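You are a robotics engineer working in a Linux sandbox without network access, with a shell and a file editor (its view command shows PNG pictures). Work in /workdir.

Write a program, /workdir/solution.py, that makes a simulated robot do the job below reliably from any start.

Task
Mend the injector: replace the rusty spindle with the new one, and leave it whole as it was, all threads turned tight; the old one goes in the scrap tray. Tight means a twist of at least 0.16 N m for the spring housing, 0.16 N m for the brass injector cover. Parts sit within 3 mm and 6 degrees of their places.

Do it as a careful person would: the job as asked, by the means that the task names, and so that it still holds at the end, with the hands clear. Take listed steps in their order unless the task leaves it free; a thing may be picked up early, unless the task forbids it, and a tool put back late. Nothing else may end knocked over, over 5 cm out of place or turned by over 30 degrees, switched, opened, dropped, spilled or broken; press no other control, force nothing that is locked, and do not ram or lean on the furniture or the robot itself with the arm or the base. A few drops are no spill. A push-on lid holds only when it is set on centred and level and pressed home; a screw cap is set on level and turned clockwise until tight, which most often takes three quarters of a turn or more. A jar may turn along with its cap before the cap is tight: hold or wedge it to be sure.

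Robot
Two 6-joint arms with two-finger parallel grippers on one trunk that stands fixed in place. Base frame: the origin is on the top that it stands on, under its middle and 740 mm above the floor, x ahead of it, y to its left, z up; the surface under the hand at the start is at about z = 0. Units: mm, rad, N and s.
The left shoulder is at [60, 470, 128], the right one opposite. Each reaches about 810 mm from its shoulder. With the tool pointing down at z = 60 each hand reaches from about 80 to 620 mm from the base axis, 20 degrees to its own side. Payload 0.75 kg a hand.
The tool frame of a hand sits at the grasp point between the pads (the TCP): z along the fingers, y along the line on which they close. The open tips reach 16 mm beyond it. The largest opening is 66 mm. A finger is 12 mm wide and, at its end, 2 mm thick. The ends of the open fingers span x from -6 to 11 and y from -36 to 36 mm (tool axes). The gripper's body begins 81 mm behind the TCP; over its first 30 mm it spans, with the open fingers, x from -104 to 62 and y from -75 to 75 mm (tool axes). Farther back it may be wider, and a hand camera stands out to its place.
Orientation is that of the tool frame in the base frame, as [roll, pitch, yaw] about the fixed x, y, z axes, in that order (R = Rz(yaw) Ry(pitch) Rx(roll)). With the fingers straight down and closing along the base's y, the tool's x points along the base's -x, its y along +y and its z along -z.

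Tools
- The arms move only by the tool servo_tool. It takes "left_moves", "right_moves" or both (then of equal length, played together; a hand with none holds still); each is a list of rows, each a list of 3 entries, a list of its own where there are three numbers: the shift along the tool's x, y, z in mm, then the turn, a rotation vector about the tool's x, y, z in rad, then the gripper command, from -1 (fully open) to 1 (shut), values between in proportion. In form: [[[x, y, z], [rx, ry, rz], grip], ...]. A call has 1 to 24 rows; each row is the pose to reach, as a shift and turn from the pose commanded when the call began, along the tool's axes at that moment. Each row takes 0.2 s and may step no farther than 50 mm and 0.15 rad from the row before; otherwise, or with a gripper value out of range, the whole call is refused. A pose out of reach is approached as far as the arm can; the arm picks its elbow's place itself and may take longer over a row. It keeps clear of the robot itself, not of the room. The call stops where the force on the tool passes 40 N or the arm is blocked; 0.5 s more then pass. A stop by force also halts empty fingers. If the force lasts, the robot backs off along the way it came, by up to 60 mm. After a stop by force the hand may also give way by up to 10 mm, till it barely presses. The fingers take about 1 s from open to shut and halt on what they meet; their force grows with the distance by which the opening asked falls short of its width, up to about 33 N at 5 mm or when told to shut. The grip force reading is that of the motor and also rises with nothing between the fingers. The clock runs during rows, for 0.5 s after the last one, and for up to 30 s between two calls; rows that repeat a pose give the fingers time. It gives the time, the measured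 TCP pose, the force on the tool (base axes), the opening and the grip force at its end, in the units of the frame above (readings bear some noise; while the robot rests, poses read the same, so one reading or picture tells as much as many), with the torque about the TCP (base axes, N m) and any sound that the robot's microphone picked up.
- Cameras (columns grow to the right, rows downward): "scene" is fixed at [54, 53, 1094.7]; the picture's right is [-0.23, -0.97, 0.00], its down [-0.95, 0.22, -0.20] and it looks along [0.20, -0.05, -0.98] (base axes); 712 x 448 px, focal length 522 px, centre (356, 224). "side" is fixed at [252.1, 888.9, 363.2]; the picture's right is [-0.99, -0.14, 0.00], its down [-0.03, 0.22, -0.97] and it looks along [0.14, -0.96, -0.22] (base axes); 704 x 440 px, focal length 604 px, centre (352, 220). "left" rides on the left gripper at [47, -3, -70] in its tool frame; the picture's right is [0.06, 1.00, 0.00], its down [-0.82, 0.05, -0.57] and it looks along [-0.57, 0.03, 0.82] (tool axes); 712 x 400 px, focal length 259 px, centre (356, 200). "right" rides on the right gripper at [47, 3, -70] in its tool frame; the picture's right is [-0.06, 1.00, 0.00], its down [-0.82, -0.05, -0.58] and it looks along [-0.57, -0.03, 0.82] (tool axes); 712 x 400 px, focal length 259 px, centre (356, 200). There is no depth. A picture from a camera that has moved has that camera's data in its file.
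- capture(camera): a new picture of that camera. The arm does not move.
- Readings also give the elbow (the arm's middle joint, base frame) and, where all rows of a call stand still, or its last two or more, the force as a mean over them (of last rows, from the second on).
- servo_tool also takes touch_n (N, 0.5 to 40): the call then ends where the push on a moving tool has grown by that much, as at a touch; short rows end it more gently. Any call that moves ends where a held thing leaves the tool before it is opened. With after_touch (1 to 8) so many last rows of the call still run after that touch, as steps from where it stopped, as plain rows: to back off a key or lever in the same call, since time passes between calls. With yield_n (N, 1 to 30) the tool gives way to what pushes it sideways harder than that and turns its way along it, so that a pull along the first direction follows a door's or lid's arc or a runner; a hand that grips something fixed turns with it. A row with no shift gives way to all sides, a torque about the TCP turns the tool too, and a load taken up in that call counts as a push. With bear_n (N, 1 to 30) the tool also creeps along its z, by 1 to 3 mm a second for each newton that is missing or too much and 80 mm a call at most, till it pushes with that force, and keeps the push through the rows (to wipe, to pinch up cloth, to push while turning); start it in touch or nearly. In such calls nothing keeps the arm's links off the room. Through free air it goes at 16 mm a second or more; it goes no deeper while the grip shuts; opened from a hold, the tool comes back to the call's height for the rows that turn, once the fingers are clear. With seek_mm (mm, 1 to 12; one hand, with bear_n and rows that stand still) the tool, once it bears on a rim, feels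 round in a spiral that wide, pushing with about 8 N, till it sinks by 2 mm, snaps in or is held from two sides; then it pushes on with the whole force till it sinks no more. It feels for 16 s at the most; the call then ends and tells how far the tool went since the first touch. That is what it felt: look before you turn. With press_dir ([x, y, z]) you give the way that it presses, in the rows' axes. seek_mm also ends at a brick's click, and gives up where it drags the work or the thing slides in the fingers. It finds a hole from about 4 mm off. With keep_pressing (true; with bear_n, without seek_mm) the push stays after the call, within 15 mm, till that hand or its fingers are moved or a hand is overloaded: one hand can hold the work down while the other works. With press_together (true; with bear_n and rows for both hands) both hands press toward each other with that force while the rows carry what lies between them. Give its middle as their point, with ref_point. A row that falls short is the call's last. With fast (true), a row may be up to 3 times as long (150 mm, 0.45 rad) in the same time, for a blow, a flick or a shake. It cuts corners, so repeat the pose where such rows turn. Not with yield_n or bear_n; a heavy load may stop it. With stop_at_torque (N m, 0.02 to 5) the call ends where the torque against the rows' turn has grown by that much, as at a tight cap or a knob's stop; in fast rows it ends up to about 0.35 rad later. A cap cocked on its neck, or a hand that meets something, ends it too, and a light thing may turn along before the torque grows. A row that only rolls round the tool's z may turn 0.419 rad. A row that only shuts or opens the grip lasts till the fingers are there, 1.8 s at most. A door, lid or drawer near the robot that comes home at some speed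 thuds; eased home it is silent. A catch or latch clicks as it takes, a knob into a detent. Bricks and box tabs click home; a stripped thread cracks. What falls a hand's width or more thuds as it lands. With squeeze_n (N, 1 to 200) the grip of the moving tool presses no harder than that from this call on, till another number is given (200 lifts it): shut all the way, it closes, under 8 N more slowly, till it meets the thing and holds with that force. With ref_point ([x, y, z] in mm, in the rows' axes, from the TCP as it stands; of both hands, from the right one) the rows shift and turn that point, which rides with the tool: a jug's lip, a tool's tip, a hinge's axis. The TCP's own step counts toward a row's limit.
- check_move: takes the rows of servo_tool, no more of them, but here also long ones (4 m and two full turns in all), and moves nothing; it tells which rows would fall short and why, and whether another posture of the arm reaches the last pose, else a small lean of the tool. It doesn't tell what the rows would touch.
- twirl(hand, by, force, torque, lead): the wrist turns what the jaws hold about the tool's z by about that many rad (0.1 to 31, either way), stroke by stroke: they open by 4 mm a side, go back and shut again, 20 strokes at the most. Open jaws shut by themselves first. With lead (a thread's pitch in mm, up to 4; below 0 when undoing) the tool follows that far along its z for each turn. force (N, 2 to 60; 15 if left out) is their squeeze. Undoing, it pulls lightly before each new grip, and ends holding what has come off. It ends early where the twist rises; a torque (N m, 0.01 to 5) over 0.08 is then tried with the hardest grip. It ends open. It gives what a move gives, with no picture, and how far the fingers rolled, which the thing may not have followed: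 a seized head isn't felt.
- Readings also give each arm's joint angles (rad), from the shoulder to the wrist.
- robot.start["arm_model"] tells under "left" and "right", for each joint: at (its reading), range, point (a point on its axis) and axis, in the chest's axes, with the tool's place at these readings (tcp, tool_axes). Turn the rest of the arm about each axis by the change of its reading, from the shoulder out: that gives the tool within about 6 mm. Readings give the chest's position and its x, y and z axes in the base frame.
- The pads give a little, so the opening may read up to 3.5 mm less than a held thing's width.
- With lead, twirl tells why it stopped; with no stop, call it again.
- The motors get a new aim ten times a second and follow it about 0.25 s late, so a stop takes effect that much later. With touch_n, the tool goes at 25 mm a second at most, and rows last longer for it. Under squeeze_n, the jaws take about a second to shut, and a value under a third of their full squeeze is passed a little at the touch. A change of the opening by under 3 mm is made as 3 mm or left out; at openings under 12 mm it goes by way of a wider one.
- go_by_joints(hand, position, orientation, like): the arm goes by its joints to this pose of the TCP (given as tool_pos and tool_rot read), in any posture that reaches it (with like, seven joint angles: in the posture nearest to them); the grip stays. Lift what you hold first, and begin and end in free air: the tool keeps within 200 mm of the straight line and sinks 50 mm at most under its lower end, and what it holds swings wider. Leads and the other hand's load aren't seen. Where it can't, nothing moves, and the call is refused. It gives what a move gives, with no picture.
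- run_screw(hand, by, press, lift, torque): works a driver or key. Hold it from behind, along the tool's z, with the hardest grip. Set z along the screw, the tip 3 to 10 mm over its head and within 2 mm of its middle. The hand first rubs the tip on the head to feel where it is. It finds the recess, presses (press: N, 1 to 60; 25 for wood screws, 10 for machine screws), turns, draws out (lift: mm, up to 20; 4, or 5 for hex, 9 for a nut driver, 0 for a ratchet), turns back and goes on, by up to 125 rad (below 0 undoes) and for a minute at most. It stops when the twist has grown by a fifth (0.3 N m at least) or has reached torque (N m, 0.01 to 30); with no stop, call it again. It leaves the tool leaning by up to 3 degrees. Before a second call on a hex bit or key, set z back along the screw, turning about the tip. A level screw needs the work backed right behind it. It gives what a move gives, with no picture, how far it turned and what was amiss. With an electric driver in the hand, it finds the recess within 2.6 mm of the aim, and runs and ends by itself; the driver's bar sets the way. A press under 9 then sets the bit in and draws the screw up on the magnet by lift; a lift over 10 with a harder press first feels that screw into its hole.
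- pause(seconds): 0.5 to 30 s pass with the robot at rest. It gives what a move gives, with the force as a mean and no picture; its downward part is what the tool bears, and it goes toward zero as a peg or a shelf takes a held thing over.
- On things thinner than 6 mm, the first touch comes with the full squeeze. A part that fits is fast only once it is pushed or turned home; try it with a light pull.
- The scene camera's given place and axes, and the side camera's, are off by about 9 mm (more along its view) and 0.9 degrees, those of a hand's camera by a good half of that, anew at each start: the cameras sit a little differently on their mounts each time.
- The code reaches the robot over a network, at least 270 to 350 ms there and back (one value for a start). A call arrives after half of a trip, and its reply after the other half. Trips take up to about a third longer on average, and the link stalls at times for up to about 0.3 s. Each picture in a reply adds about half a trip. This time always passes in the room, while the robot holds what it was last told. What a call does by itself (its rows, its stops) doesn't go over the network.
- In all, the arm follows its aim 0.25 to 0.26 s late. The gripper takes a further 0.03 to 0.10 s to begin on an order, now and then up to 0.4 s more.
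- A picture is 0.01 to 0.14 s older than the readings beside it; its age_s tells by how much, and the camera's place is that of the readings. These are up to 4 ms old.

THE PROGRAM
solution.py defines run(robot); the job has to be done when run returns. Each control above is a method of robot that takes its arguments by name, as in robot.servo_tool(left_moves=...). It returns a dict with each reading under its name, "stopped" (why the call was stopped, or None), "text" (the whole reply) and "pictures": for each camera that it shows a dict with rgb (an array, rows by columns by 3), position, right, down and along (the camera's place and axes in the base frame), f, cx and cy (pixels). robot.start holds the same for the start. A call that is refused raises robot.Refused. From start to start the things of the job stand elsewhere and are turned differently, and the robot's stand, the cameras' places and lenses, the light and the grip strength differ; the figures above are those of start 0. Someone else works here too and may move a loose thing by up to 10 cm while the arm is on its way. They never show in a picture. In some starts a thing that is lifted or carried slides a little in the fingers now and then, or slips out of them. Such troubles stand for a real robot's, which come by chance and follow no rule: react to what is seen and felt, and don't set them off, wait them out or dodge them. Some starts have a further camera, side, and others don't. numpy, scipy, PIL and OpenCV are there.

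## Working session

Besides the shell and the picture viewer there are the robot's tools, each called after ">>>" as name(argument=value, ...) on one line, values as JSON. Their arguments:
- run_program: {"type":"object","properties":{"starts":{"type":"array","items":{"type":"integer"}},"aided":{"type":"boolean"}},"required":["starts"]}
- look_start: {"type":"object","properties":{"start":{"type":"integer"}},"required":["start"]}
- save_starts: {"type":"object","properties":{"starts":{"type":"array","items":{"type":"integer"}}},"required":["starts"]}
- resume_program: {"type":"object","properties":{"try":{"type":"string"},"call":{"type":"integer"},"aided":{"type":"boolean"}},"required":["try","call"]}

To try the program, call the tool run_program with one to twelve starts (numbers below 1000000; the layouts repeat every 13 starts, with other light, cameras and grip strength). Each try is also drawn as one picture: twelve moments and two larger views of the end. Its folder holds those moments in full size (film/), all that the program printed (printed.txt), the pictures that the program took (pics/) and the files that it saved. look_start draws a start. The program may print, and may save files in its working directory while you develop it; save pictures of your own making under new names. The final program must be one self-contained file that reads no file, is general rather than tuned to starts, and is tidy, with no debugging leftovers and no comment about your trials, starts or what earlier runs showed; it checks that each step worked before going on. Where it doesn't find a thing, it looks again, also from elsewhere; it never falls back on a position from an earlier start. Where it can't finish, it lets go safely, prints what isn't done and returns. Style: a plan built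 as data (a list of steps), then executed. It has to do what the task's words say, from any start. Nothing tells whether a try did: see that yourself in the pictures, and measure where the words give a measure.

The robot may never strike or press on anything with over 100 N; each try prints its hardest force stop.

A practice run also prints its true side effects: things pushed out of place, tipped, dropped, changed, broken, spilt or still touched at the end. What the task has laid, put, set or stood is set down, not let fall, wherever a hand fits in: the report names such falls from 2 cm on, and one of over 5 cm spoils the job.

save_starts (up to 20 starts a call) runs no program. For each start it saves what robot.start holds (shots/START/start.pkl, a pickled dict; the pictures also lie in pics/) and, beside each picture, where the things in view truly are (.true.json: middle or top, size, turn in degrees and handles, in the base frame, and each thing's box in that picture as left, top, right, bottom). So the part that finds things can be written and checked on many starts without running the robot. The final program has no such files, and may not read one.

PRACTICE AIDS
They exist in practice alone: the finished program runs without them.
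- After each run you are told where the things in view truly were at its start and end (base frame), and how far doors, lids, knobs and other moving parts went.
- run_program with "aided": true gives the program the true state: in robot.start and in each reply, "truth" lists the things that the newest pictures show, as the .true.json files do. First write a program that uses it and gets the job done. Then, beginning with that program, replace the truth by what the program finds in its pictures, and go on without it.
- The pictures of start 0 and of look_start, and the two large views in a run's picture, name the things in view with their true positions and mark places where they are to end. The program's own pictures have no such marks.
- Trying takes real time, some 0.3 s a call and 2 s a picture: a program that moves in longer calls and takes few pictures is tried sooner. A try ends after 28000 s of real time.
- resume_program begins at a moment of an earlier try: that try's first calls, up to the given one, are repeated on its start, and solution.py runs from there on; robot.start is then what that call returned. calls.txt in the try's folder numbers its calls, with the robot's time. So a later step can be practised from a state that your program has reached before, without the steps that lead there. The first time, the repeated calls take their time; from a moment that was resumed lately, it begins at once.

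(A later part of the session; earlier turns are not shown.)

View /workdir/m0.png

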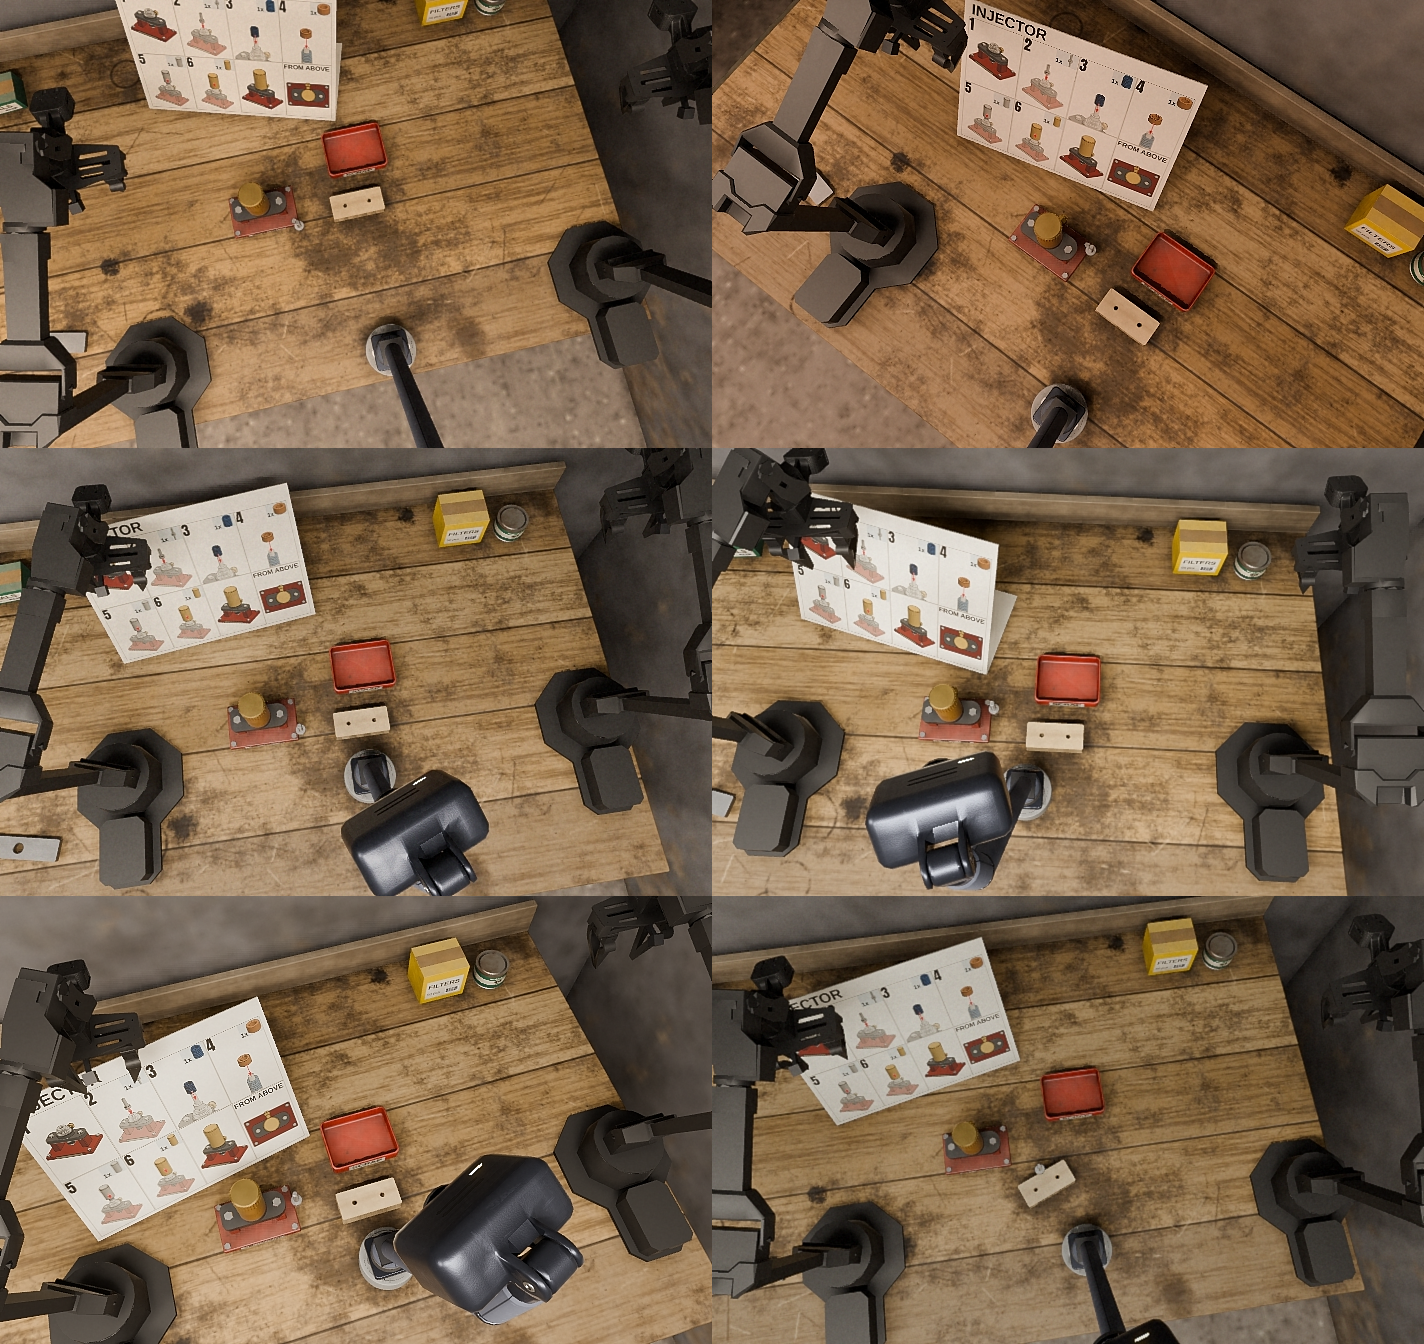

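View /workdir/m1.png

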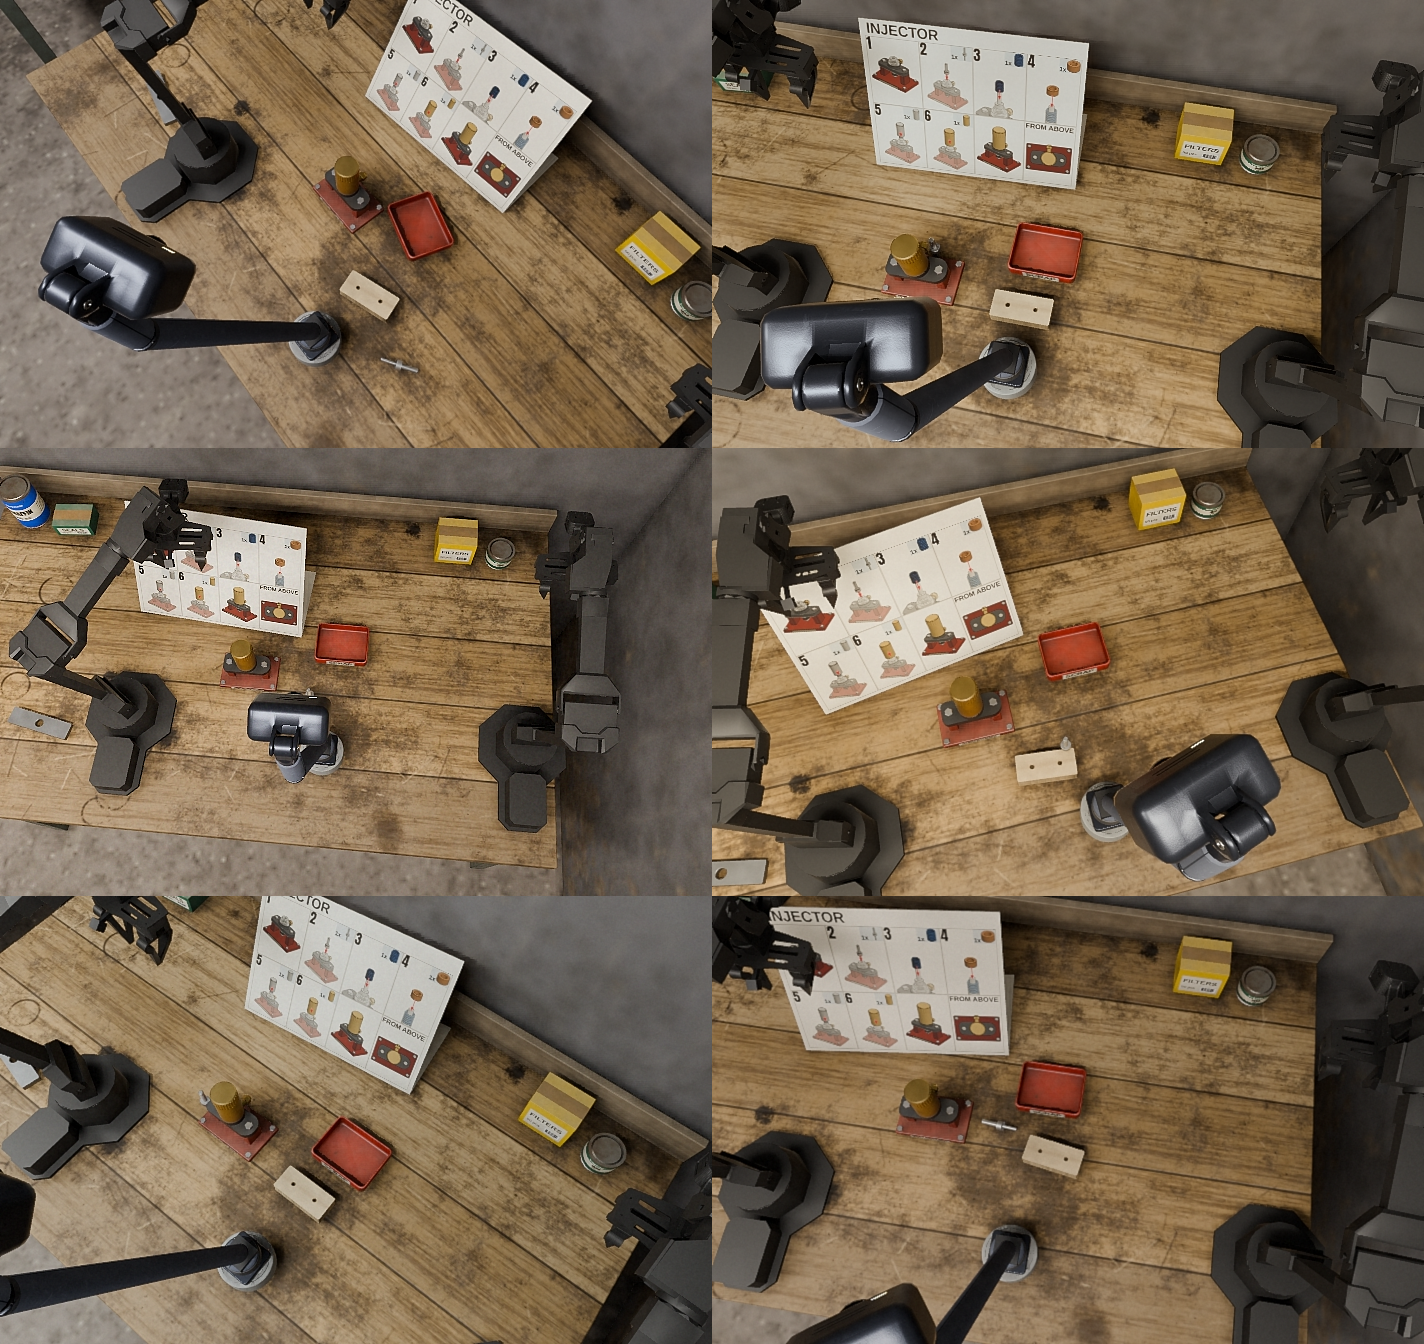

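View /workdir/m2.png

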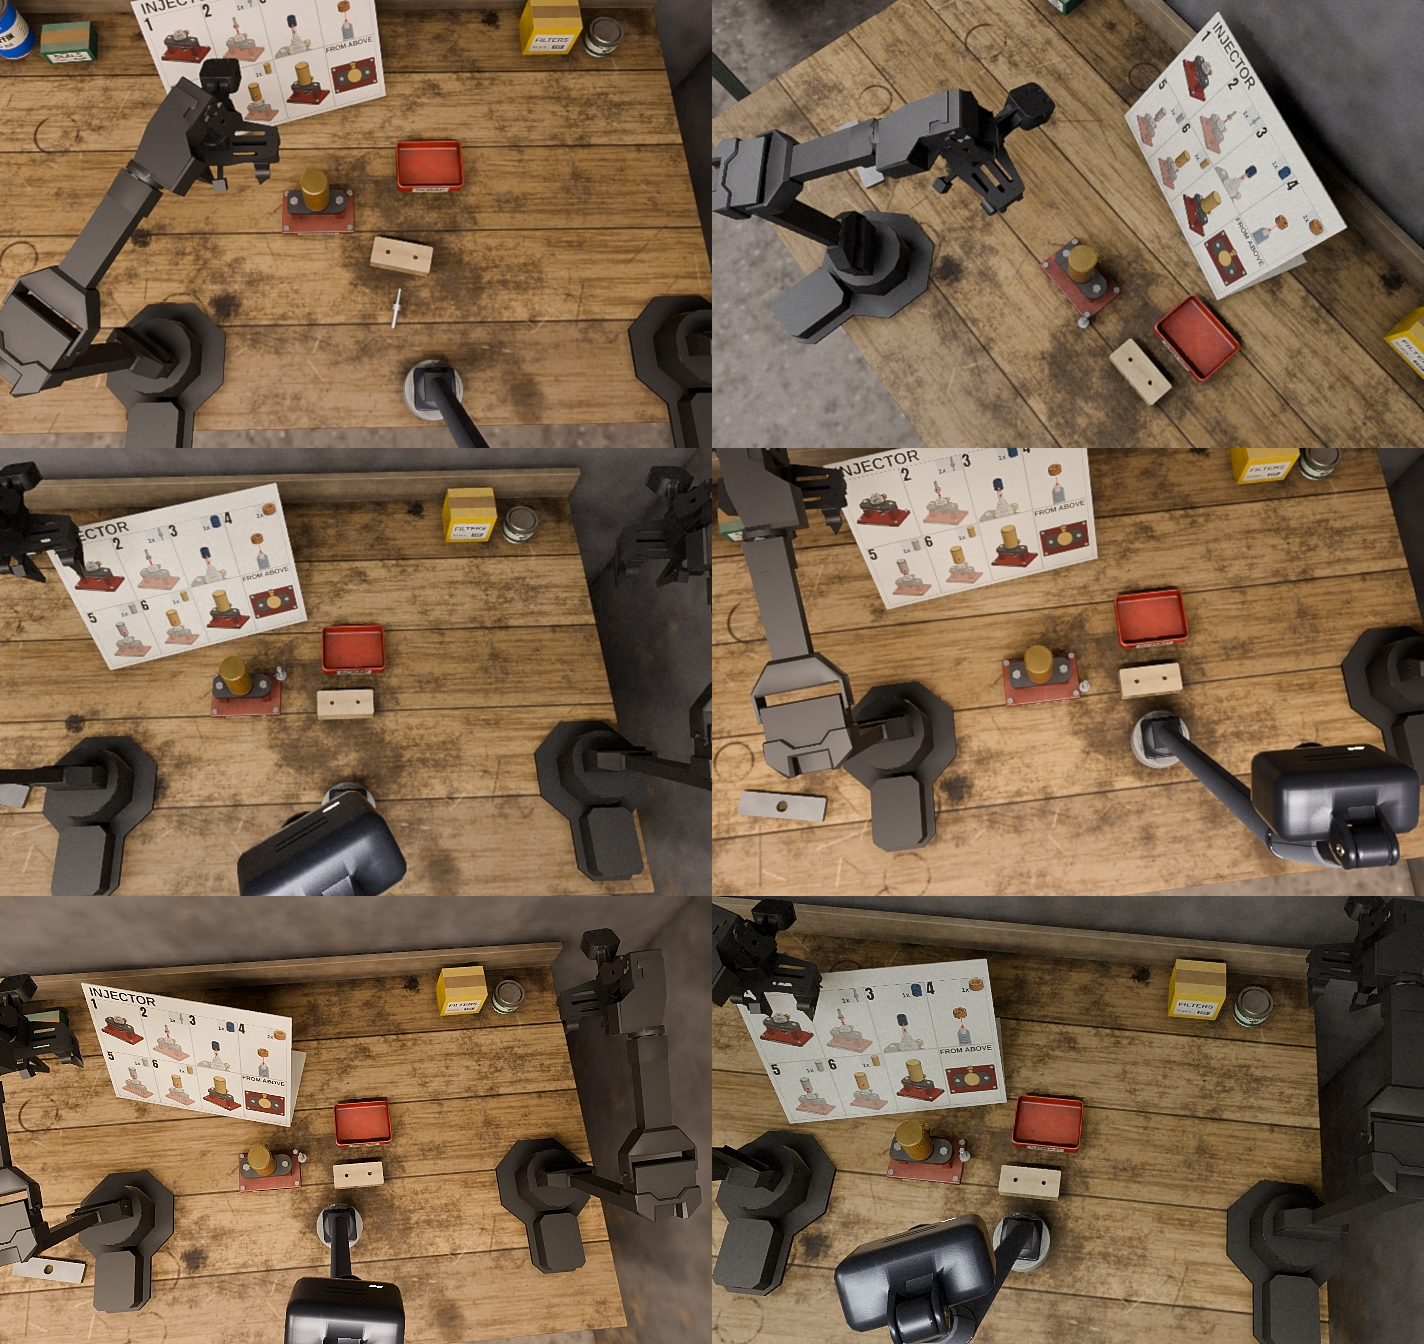

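```bash
cd /workdir; cat > t2.py <<'E'
import json,pickle,numpy as np,cv2,os
ims=[pickle.load(open(f'shots/{s}/start.pkl','rb'))['pictures']['side']['rgb'] for s in range(20)]
for k in range(3):
    sub=ims[k*6:k*6+6]
    im=np.vstack([np.hstack(sub[i*2:i*2+2]) for i in range(3)])
    cv2.imwrite(f'm{k}.png',im[:,:,::-1])
E
python3 t2.py
```

```text
(no output)
```

View /workdir/m0.png

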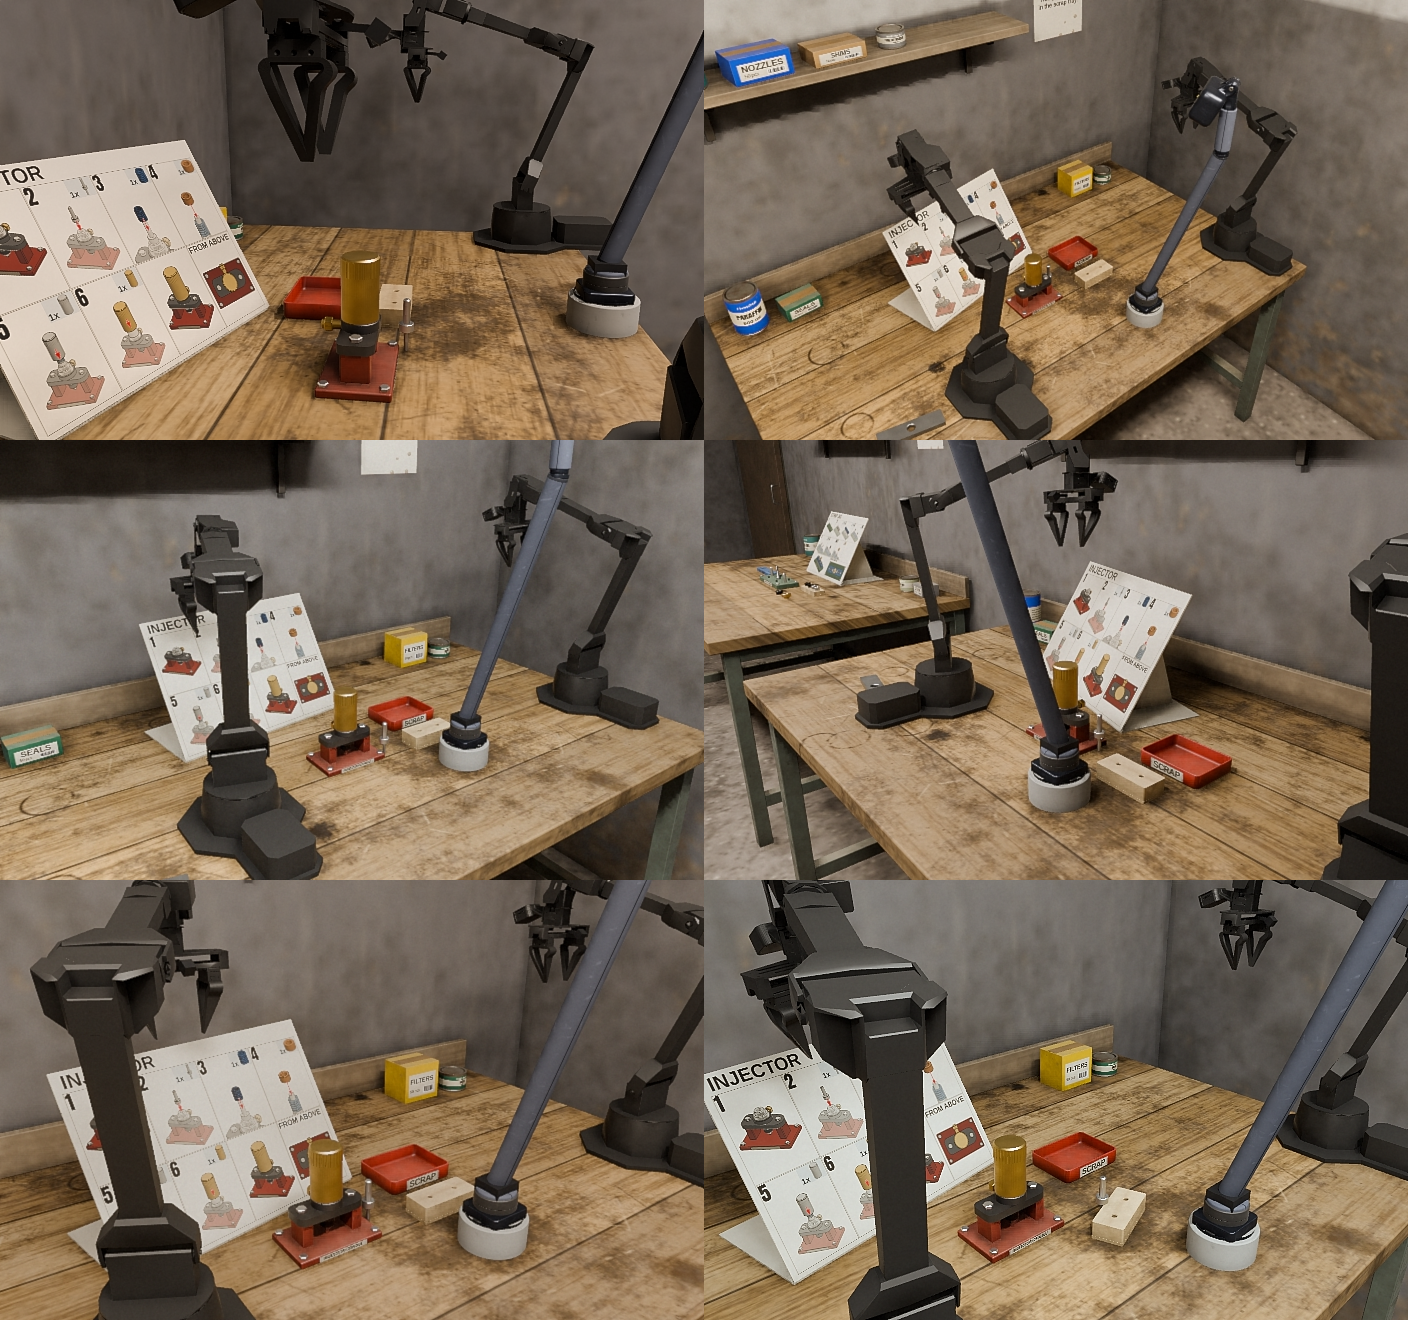

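View /workdir/m1.png

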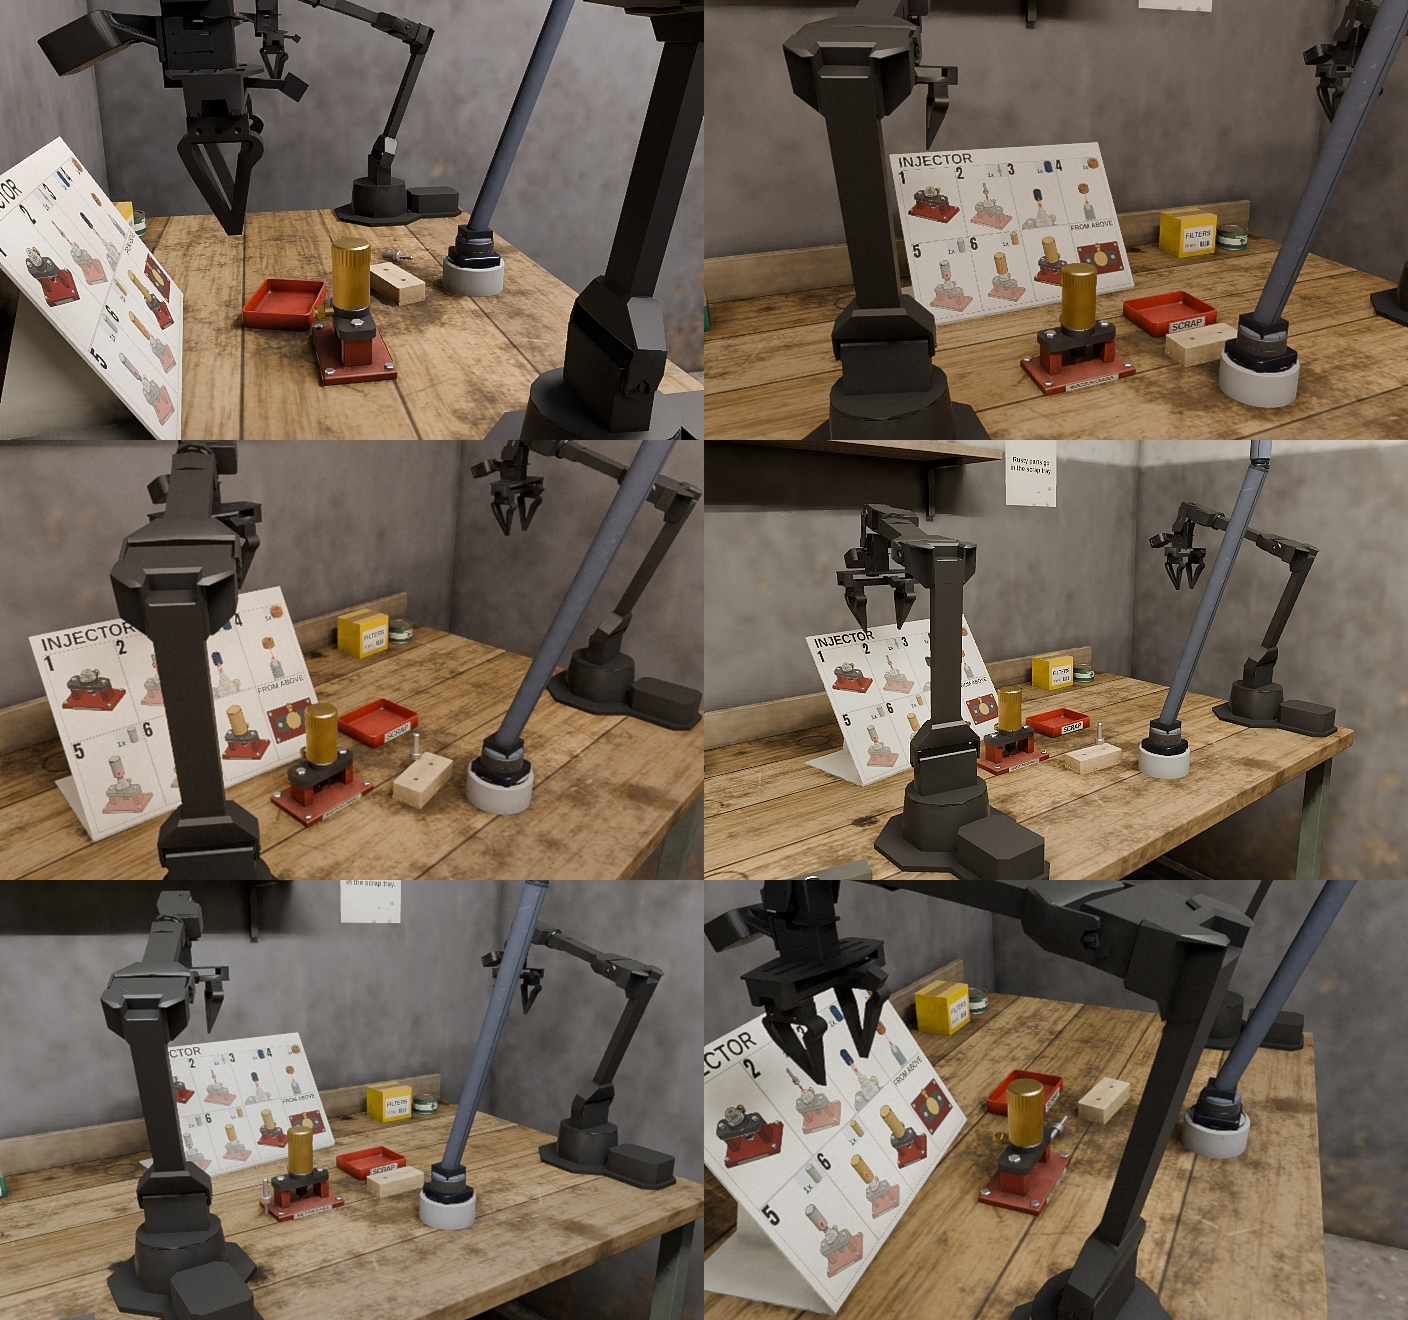

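```bash
mkdir -p /workdir/dev; cd /workdir/dev; cat > lib0.py <<'E'
import numpy as np, cv2, pickle, os
from scipy.spatial.transform import Rotation as Rot

def rpy(v): return Rot.from_euler('xyz', v).as_matrix()
def Rz(a): return Rot.from_rotvec([0,0,a]).as_matrix()
def Ry(a): return Rot.from_rotvec([0,a,0]).as_matrix()
def Rx(a): return Rot.from_rotvec([a,0,0]).as_matrix()
DOWN=np.diag([-1.,1,-1])
LOG=[]
class Arm:
    def __init__(s,robot,side):
        s.r=robot; s.side=side; s.last=robot.start
        s.p,s.R=s.pose(); s.grip=-1.0
        if s.last[side+'_grip_width']<60: s.grip=1.0
    def pose(s):
        return np.array(s.last[s.side+'_tool_pos']), rpy(s.last[s.side+'_tool_rot'])
    def note(s,res,tag=''):
        s.last=res
        LOG.append((tag,{k:v for k,v in res.items()},s.p.copy(),s.R.copy()))
        p,R=s.pose()
        print(tag,'t',res['clock'],'pos',p.round(1),'cmd-err',(p-s.p).round(1),np.degrees(Rot.from_matrix(R@s.R.T).as_rotvec()).round(2),'F',res[s.side+'_ft_force'],'T',res[s.side+'_wrist_torque'],'w',res[s.side+'_grip_width'],res[s.side+'_grip_force'],'stop',res['stopped'],list(res.get('pictures',{})))
        return res
    def move(s,p=None,R=None,grip=None,step=30,astep=0.14,hold=0,tag='move',**kw):
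        p=s.p if p is None else np.array(p,float); R=s.R if R is None else R
        if grip is not None: s.grip=grip
        while True:
            d=s.R.T@(p-s.p); rv=Rot.from_matrix(s.R.T@R).as_rotvec()
            n=max(1,int(np.ceil(max(np.linalg.norm(d)/step,np.linalg.norm(rv)/astep))))
            m=min(n,24-hold)
            rows=[[(d*(i+1)/n).tolist(),(rv*(i+1)/n).tolist(),float(s.grip)] for i in range(m)]
            if m==n: rows+=[rows[-1]]*hold
            res=s.r.servo_tool(**{s.side+'_moves':rows},**kw)
            s.p=s.p+s.R@d*m/n; s.R=s.R@Rot.from_rotvec(rv*m/n).as_matrix()
            s.note(res,tag)
            if m==n or res['stopped']: return res
    def cap(s,cam=None,tag='cap'):
        res=s.r.capture(camera=cam or s.side)
        LOG.append((tag,dict(res),s.p.copy(),s.R.copy()))
        return res
def dump(name='log.pkl'):
    pickle.dump(LOG,open(name,'wb'))
E
cat > e1.py <<'E'
def run(robot):
    print(os.getcwd(), [a for a in dir(robot) if not a.startswith('_')])
    L=Arm(robot,'left')
    print(robot.start.get('truth'))
    r=L.move([300,280,300],DOWN)
    print(r['text']); print(r.keys())
    r=L.cap(); print(r['text']); print(r.keys())
    for y in (300,200,100,30):
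        L.move([370,y,260],Ry(-0.25)@DOWN); L.cap()
    for y in (30,100,200,300):
        L.move([335,y,150 if y!=200 else 160],Ry(-0.25)@DOWN); L.cap()
    L.move([300,300,260],DOWN)
    L.move([140,200,260],DOWN); L.cap()
    L.move([140,200,190],DOWN); L.cap()
    dump()
E
cat lib0.py e1.py > ../solution.py
```

```text
(no output)
```

>>> run_program(starts=[7], aided=true)

```text
start 7: the program ran to its end; ended at 25 s after 23 calls; force stops 0; side effects: none; picture: runs/002_start7/film.png
truly, at the start (base frame, mm): new spindle middle [191.0, 186.0, 38.0], turned 100.0 degrees; brass injector cover middle [140.0, 200.0, 114.0], turned -90.0 degrees; scrap tray top [230.0, -20.0, 4.0], turned -90.0 degrees; leaflet middle [470.0, 165.0, 133.0], turned -87.0 degrees; wax tin middle [527.0, -411.0, 23.0], turned -83.0 degrees; carton middle [540.0, -290.0, 45.0], turned -90.0 degrees
truly, at the end (base frame, mm): new spindle middle [191.0, 186.0, 38.0], turned 100.0 degrees; brass injector cover middle [140.0, 200.0, 114.0], turned -90.0 degrees; scrap tray top [230.0, -20.0, 4.0], turned -90.0 degrees; spindle block middle [110.0, 0.0, 15.0], turned -90.0 degrees; scrap tray middle [230.0, -20.0, 14.0], turned -90.0 degrees; leaflet middle [470.0, 165.0, 133.0], turned -87.0 degrees; wax tin middle [527.0, -411.0, 23.0], turned -83.0 degrees; carton middle [540.0, -290.0, 45.0], turned -90.0 degrees
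ft_force: [0.5, 0.2, -0.5]
right_wrist_torque: [-0.02, -0.12, -0.04]
right_grip_width: 66.0
right_grip_force: 0.0
right_joint angles: [0.002, -0.335, 0.0, 1.585, -0.002, 1.901, -0.003]
right_elbow: [18.0, -470.0, 431.0]
left joints allow a turn about the tool's z of: [3.665, -2.269]
chest position: [0.1, -0.0, 128.0]
chest axes: [[1.0, 0.0, 0.0], [0.0, 1.0, 0.0], [0.0, 0.0, 1.0]]
dict_keys(['stopped', 'text', 'clock', 'left_tool_pos', 'left_tool_rot', 'left_ft_force', 'left_wrist_torque', 'left_grip_width', 'left_grip_force', 'left_joint angles', 'left_elbow', 'right_tool_pos', 'right_tool_rot', 'right_ft_force', 'right_wrist_torque', 'right_grip_width', 'right_grip_force', 'right_joint angles', 'right_elbow', "left joints allow a turn about the tool's z of", 'chest position', 'chest axes', 'truth', 'pictures'])
taken
dict_keys(['stopped', 'text', 'taken', 'truth', 'pictures'])
move t 3.5 pos [368.5 298.9 263.2] cmd-err [-1.5 -1.1  3.2] [-0.09  0.11 -0.11] F [1.8, -1.3, 2.8] T [0.0, 0.14, 0.06] w 66.0 0.0 stop None []
move t 5.6 pos [368.8 202.  259.2] cmd-err [-1.2  2.  -0.8] [ 0.2   0.06 -0.27] F [-3.9, 4.9, -4.8] T [-0.12, -0.09, -0.03] w 66.0 0.1 stop None []
move t 7.8 pos [370.2 100.6 257.6] cmd-err [ 0.2  0.6 -2.4] [ 0.37 -0.   -0.4 ] F [-5.7, 8.2, -5.2] T [-0.16, -0.06, -0.02] w 66.0 0.0 stop None []
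move t 9.8 pos [370.6  31.1 257.2] cmd-err [ 0.6  1.1 -2.8] [ 0.48 -0.06 -0.2 ] F [-4.0, 6.0, -2.9] T [-0.11, -0.01, -0.02] w 66.0 0.0 stop None []
move t 12.0 pos [336.5  29.5 131.5] cmd-err [  1.5  -0.5 -18.5] [ 2.32  0.79 -0.21] F [5.5, -9.8, 1.3] T [0.1, 0.07, 0.03] w 66.0 0.1 stop None []
move t 14.0 pos [335.6  96.5 135.3] cmd-err [  0.6  -3.5 -14.7] [ 1.87  0.62 -0.14] F [4.5, -7.2, 0.9] T [0.1, 0.11, 0.04] w 66.0 0.1 stop None []
move t 16.1 pos [335.6 196.4 152. ] cmd-err [ 0.6 -3.6 -8. ] [ 1.37  0.51 -0.15] F [3.8, -4.7, 1.5] T [0.13, 0.07, 0.05] w 66.0 0.1 stop None []
move t 18.3 pos [335.6 296.5 145.4] cmd-err [ 0.6 -3.5 -4.6] [ 0.87  0.63 -0.16] F [4.1, -3.8, 1.0] T [0.13, 0.09, -0.02] w 66.0 0.1 stop None []
move t 20.5 pos [297.9 298.8 255.4] cmd-err [-2.1 -1.2 -4.6] [0.72 0.11 0.03] F [-2.5, 1.3, -4.6] T [-0.06, -0.17, 0.02] w 66.0 0.0 stop None []
move t 22.8 pos [139.7 204.  258.2] cmd-err [-0.3  4.  -1.8] [ 0.49 -0.23  0.09] F [-0.9, 4.9, -3.1] T [-0.03, -0.04, 0.0] w 66.0 0.1 stop None []
move t 24.7 pos [139.4 200.2 193.3] cmd-err [-0.6  0.2  3.3] [-0.09 -0.4  -0.09] F [0.2, -0.8, 3.3] T [0.15, 0.06, 0.02] w 66.0 0.0 stop None []
```

```bash
cd /workdir/runs/002_start7; ls -R . | head -70; head -c 2500 printed.txt; cat calls.txt | head -30 | cut -c1-200
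```

```text
.:
calls.txt
film
film.png
log.pkl
pics
printed.txt
solution.py

./film:
00_0s.png
01_0s.png
02_6s.png
03_6s.png
04_12s.png
05_12s.png
06_18s.png
07_18s.png
08_25s.png
09_25s.png
10_25s.png
11_25s.png

./pics:
000_left.json
000_left.png
000_right.json
000_right.png
000_scene.json
000_scene.png
000_side.json
000_side.png
002_left.json
002_left.png
004_left.json
004_left.png
007_left.json
007_left.png
009_left.json
009_left.png
011_left.json
011_left.png
014_left.json
014_left.png
016_left.json
016_left.png
018_left.json
018_left.png
021_left.json
021_left.png
024_left.json
024_left.png
027_left.json
027_left.png
/workdir/runs/002_start7 ['Refused', 'start']
[{'name': 'new spindle', 'centre': [191.0, 186.0, 38.0], 'size': [20.0, 20.0, 75.0], 'yaw': 100.0, 'tilt': 0, 'foot_top_z': [0.0, 75.0]}, {'name': 'brass injector cover', 'centre': [140.0, 200.0, 114.0], 'size': [48.0, 48.0, 80.0], 'yaw': -90.0, 'tilt': 0, 'foot_top_z': [74.0, 154.0]}, {'name': 'scrap tray', 'top': [230.0, -20.0, 4.0], 'size': [120.0, 90.0], 'yaw': -90.0}, {'name': 'leaflet', 'centre': [470.0, 165.0, 133.0], 'size': [420.0, 193.0, 265.0], 'yaw': -87.0, 'tilt': 0, 'foot_top_z': [0.0, 265.0]}, {'name': 'wax tin', 'centre': [527.0, -411.0, 23.0], 'size': [72.0, 72.0, 45.0], 'yaw': -83.0, 'tilt': 0, 'foot_top_z': [0.0, 45.0]}, {'name': 'carton', 'centre': [540.0, -290.0, 45.0], 'size': [100.0, 80.0, 90.0], 'yaw': -90.0, 'tilt': 0, 'foot_top_z': [0.0, 90.0]}]
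move t 1.5 pos [296.8 283.6 299.6] cmd-err [-3.2  3.6 -0.4] [0.61 0.4  0.03] F [-5.0, 3.7, -4.5] T [0.11, 0.15, -0.05] w 66.0 0.1 stop None []
clock: 1.5
left_tool_pos: [296.8, 283.6, 299.6]
left_tool_rot: [3.131, -0.007, -3.141]
left_ft_force: [-5.0, 3.7, -4.5]
left_wrist_torque: [0.11, 0.15, -0.05]
left_grip_width: 66.0
left_grip_force: 0.1
left_joint angles: [0.668, -0.161, 0.0, 1.51, -0.002, 1.805, 0.668]
left_elbow: [69.1, 463.1, 434.1]
right_tool_pos: [300.5, -469.8, 325.8]
right_tool_rot: [-3.14, -0.009, -3.138]
right_ft_force: [0.5, 0.2, -0.5]
right_wrist_torque: [-0.02, -0.12, -0.04]
right_grip_width: 66.0
right_grip_force: 0.0
right_joint angles: [0.002, -0.335, 0.0, 1.585, -0.002, 1.901, -0.003]
right_elbow: [18.0, -470.0, 431.0]
left joints allow a turn about the tool's z of: [3.665, -2.269]
chest position: [0.1, -0.0, 128.0]
chest axes: [[1.0, 0.0, 0.0], [0.0, 1.0, 0.0], [0.0, 0.0, 1.0]]
dict_keys(['stopped', 'text', 'clock', 'left_tool_pos', 'left_tool_rot', 'left_ft_force', 'left_wrist_torque', 'left_grip_width', 'left_grip_force', 'left_joint angles', 'left_elbow', 'right_tool_pos', 'right_tool_rot', 'right_ft_force', 'right_wrist_torque', 'right_grip_width', 'right_grip_force', 'right_joint angles', 'right_elbow', "left joints allow a turn about the tool's z of", 'chest position', 'chest axes', 'truth', 'pictures'])
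taken
dict_keys(['stopped', 'text', 'taken', 'truth', 'pictures'])
move t 3.5 pos [368.5 298.9 263.2] cmd-err [-1.5 -1.1  3.2] [-0.09  0.11 -0.11] F [1.8, -1.3, 2.8] T [0.0, 0.14, 0.06] w 66.0 0.0 stop None []
move t 5.6 pos [368.8 202.  259.2] cmd-err [-1.2  2.  -0.8] [ 0.2   0.06 -0.27] F [-3.9, 4.9, -4.8] T [-0.11 1.5 s servo_tool
2 1.9 s capture
3 3.5 s servo_tool
4 3.8 s capture
5 5.6 s servo_tool
6 6.0 s capture
7 7.8 s servo_tool
8 8.1 s capture
9 9.8 s servo_tool
10 10.1 s capture
11 12.0 s servo_tool
12 12.3 s capture
13 14.0 s servo_tool
14 14.3 s capture
15 16.1 s servo_tool
16 16.4 s capture
17 18.3 s servo_tool
18 18.6 s capture
19 20.5 s servo_tool
20 22.8 s servo_tool
21 23.1 s capture
22 24.7 s servo_tool
23 25.1 s capture
```

```bash
cd /workdir; cat > dev/mont.py <<'E'
import sys,cv2,numpy as np
out=sys.argv[1]; cols=int(sys.argv[2]); sc=float(sys.argv[3]); fs=sys.argv[4:]
ims=[]
for f in fs:
    flip=f.startswith('~'); f=f.lstrip('~')
    im=cv2.imread(f)
    if flip: im=im[::-1,::-1].copy()
    im=cv2.resize(im,None,fx=sc,fy=sc,interpolation=cv2.INTER_CUBIC if sc>1 else cv2.INTER_AREA)
    cv2.putText(im,f.split('/')[-1],(4,14),0,0.45,(0,255,255),1); ims.append(im)
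h=max(i.shape[0] for i in ims); w=max(i.shape[1] for i in ims)
ims=[cv2.copyMakeBorder(i,0,h-i.shape[0],0,w-i.shape[1],0) for i in ims]
while len(ims)%cols: ims.append(np.zeros_like(ims[0]))
cv2.imwrite(out,np.vstack([np.hstack(ims[i:i+cols]) for i in range(0,len(ims),cols)]))
E
P=runs/002_start7/pics; python3 dev/mont.py m0.png 2 1 ~$P/007_left.png ~$P/009_left.png ~$P/016_left.png ~$P/018_left.png ~$P/024_left.png ~$P/027_left.png
```

```text
(no output)
```

View /workdir/m0.png

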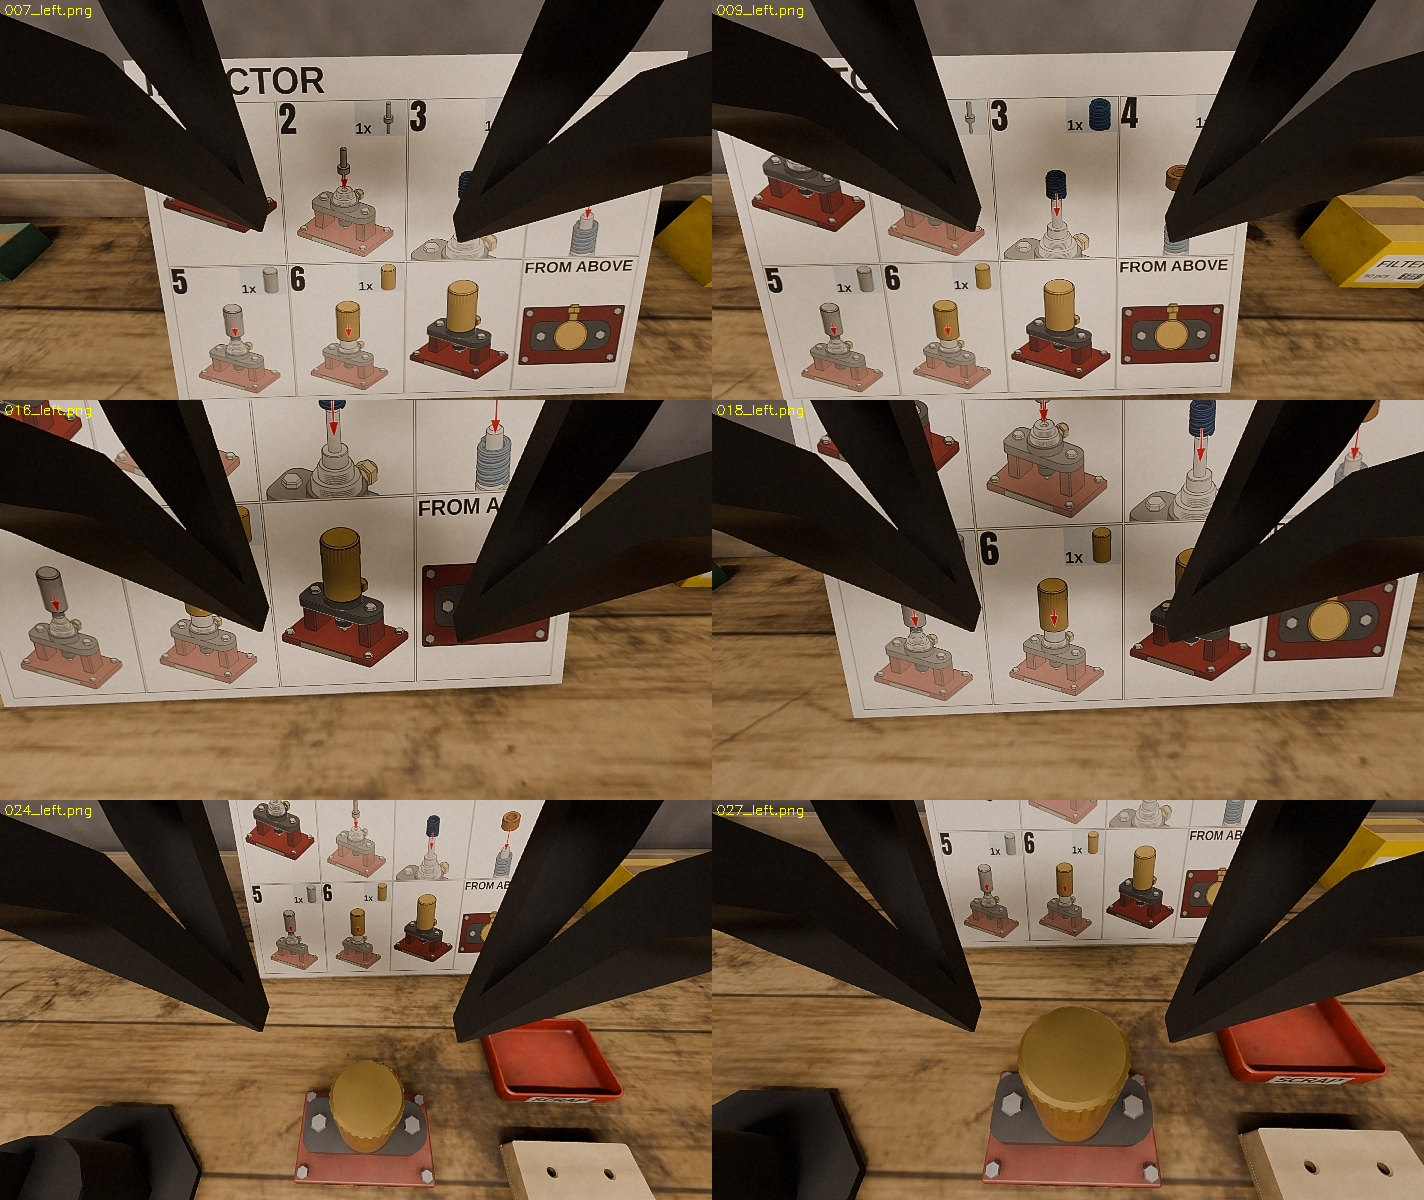

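```bash
cd /workdir; python3 - <<'E'
import cv2,numpy as np
P='runs/002_start7/pics/'
a=cv2.imread(P+'027_left.png')[::-1,::-1]
b=cv2.imread(P+'016_left.png')[::-1,::-1]
a=cv2.resize(a[170:400,230:500],None,fx=3.5,fy=3.5,interpolation=cv2.INTER_CUBIC)
b=cv2.resize(b[0:230,270:540],None,fx=3.5,fy=3.5,interpolation=cv2.INTER_CUBIC)
cv2.imwrite('m0.png',np.hstack([a,b]))
E
cat runs/002_start7/pics/027_left.json
```

```text
{"position": [91.2, 197.3, 261.8], "right": [-0.0581, 0.9983, -0.0028], "down": [0.8122, 0.0489, 0.5814], "along": [0.5805, 0.0315, -0.8136], "f": 259.3, "cx": 356.0, "cy": 200.0, "age_s": 0.034}
```

View /workdir/m0.png

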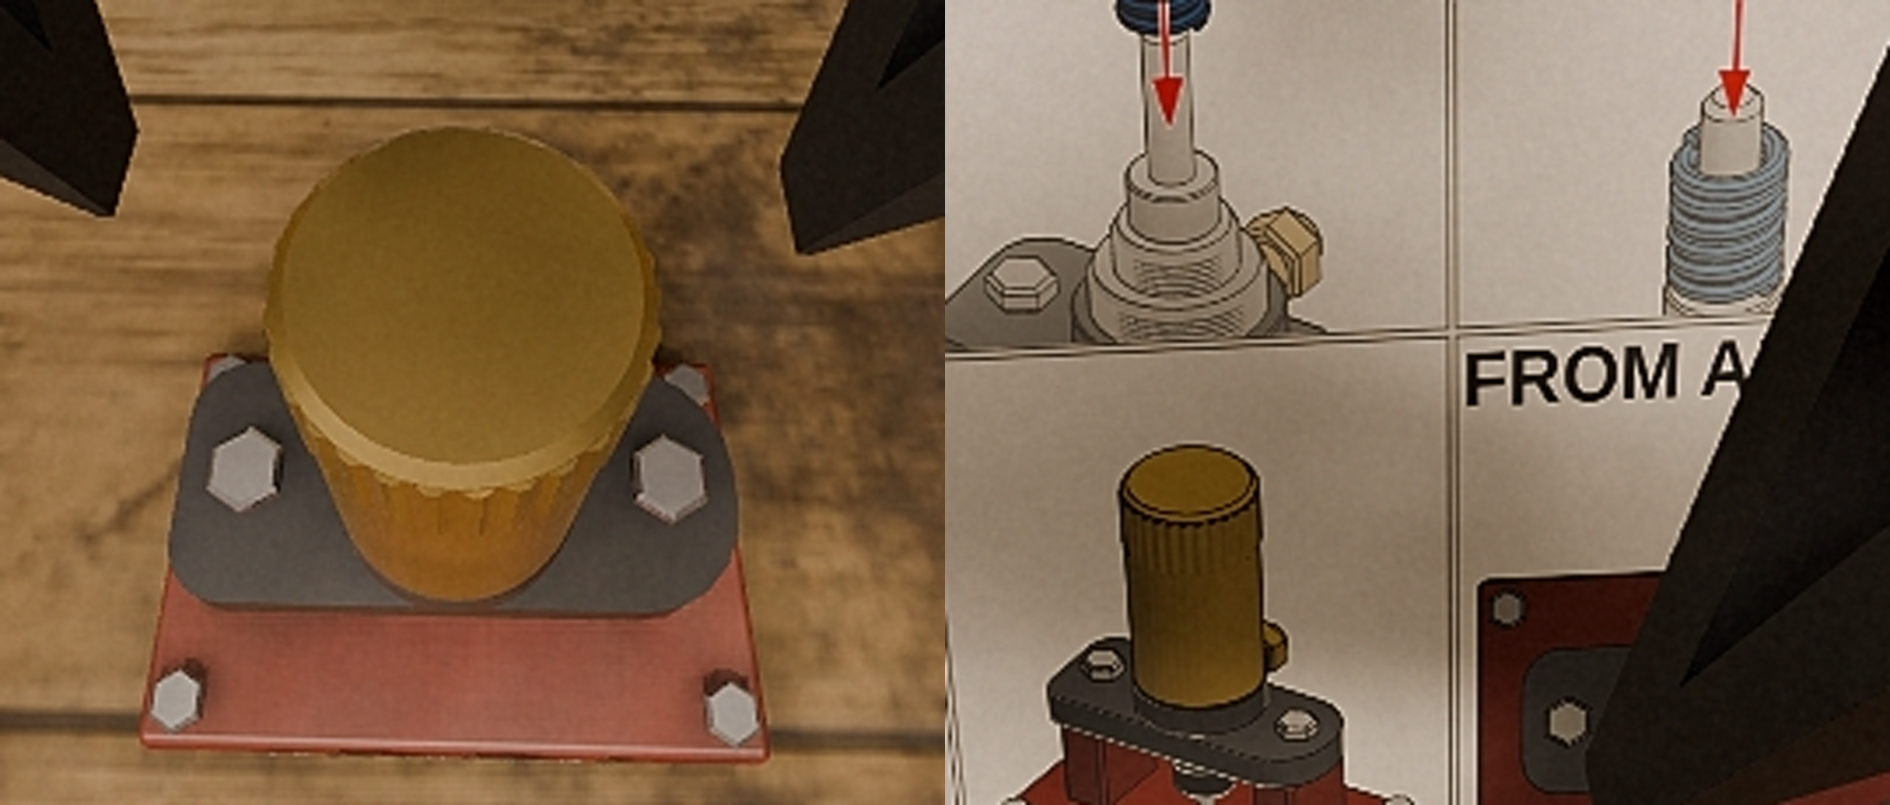

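```bash
cd /workdir/dev; cat > e2.py <<'E'
def run(robot):
    L=Arm(robot,'left')
    T={t['name']:t for t in robot.start['truth']}
    c=np.array(T['brass injector cover']['centre'])
    def view(dx,dy,z,yaw=0,pitch=0,roll=0):
        L.move([c[0]+dx,c[1]+dy,z],Rz(yaw)@Rx(roll)@Ry(pitch)@DOWN,hold=2); L.cap()
    view(-40,0,260)
    view(-80,0,200)
    view(-80,50,200)
    view(-80,-50,200)
    view(0,70,200,-1.2)
    view(0,0,200,-1.2)
    view(0,0,200,-0.6)
    view(0,0,200,0)
    view(0,0,200,0.6)
    view(0,0,200,1.2)
    view(0,-70,200,1.2)
    view(0,0,200,0)
    for g in (-0.5,0,0.5,1,-1):
        L.move(grip=g); L.cap()
    view(0,0,170,0)
    L.cap('side');L.cap('scene')
    dump()
E
cat lib0.py e2.py > ../solution.py
```

```text
(no output)
```

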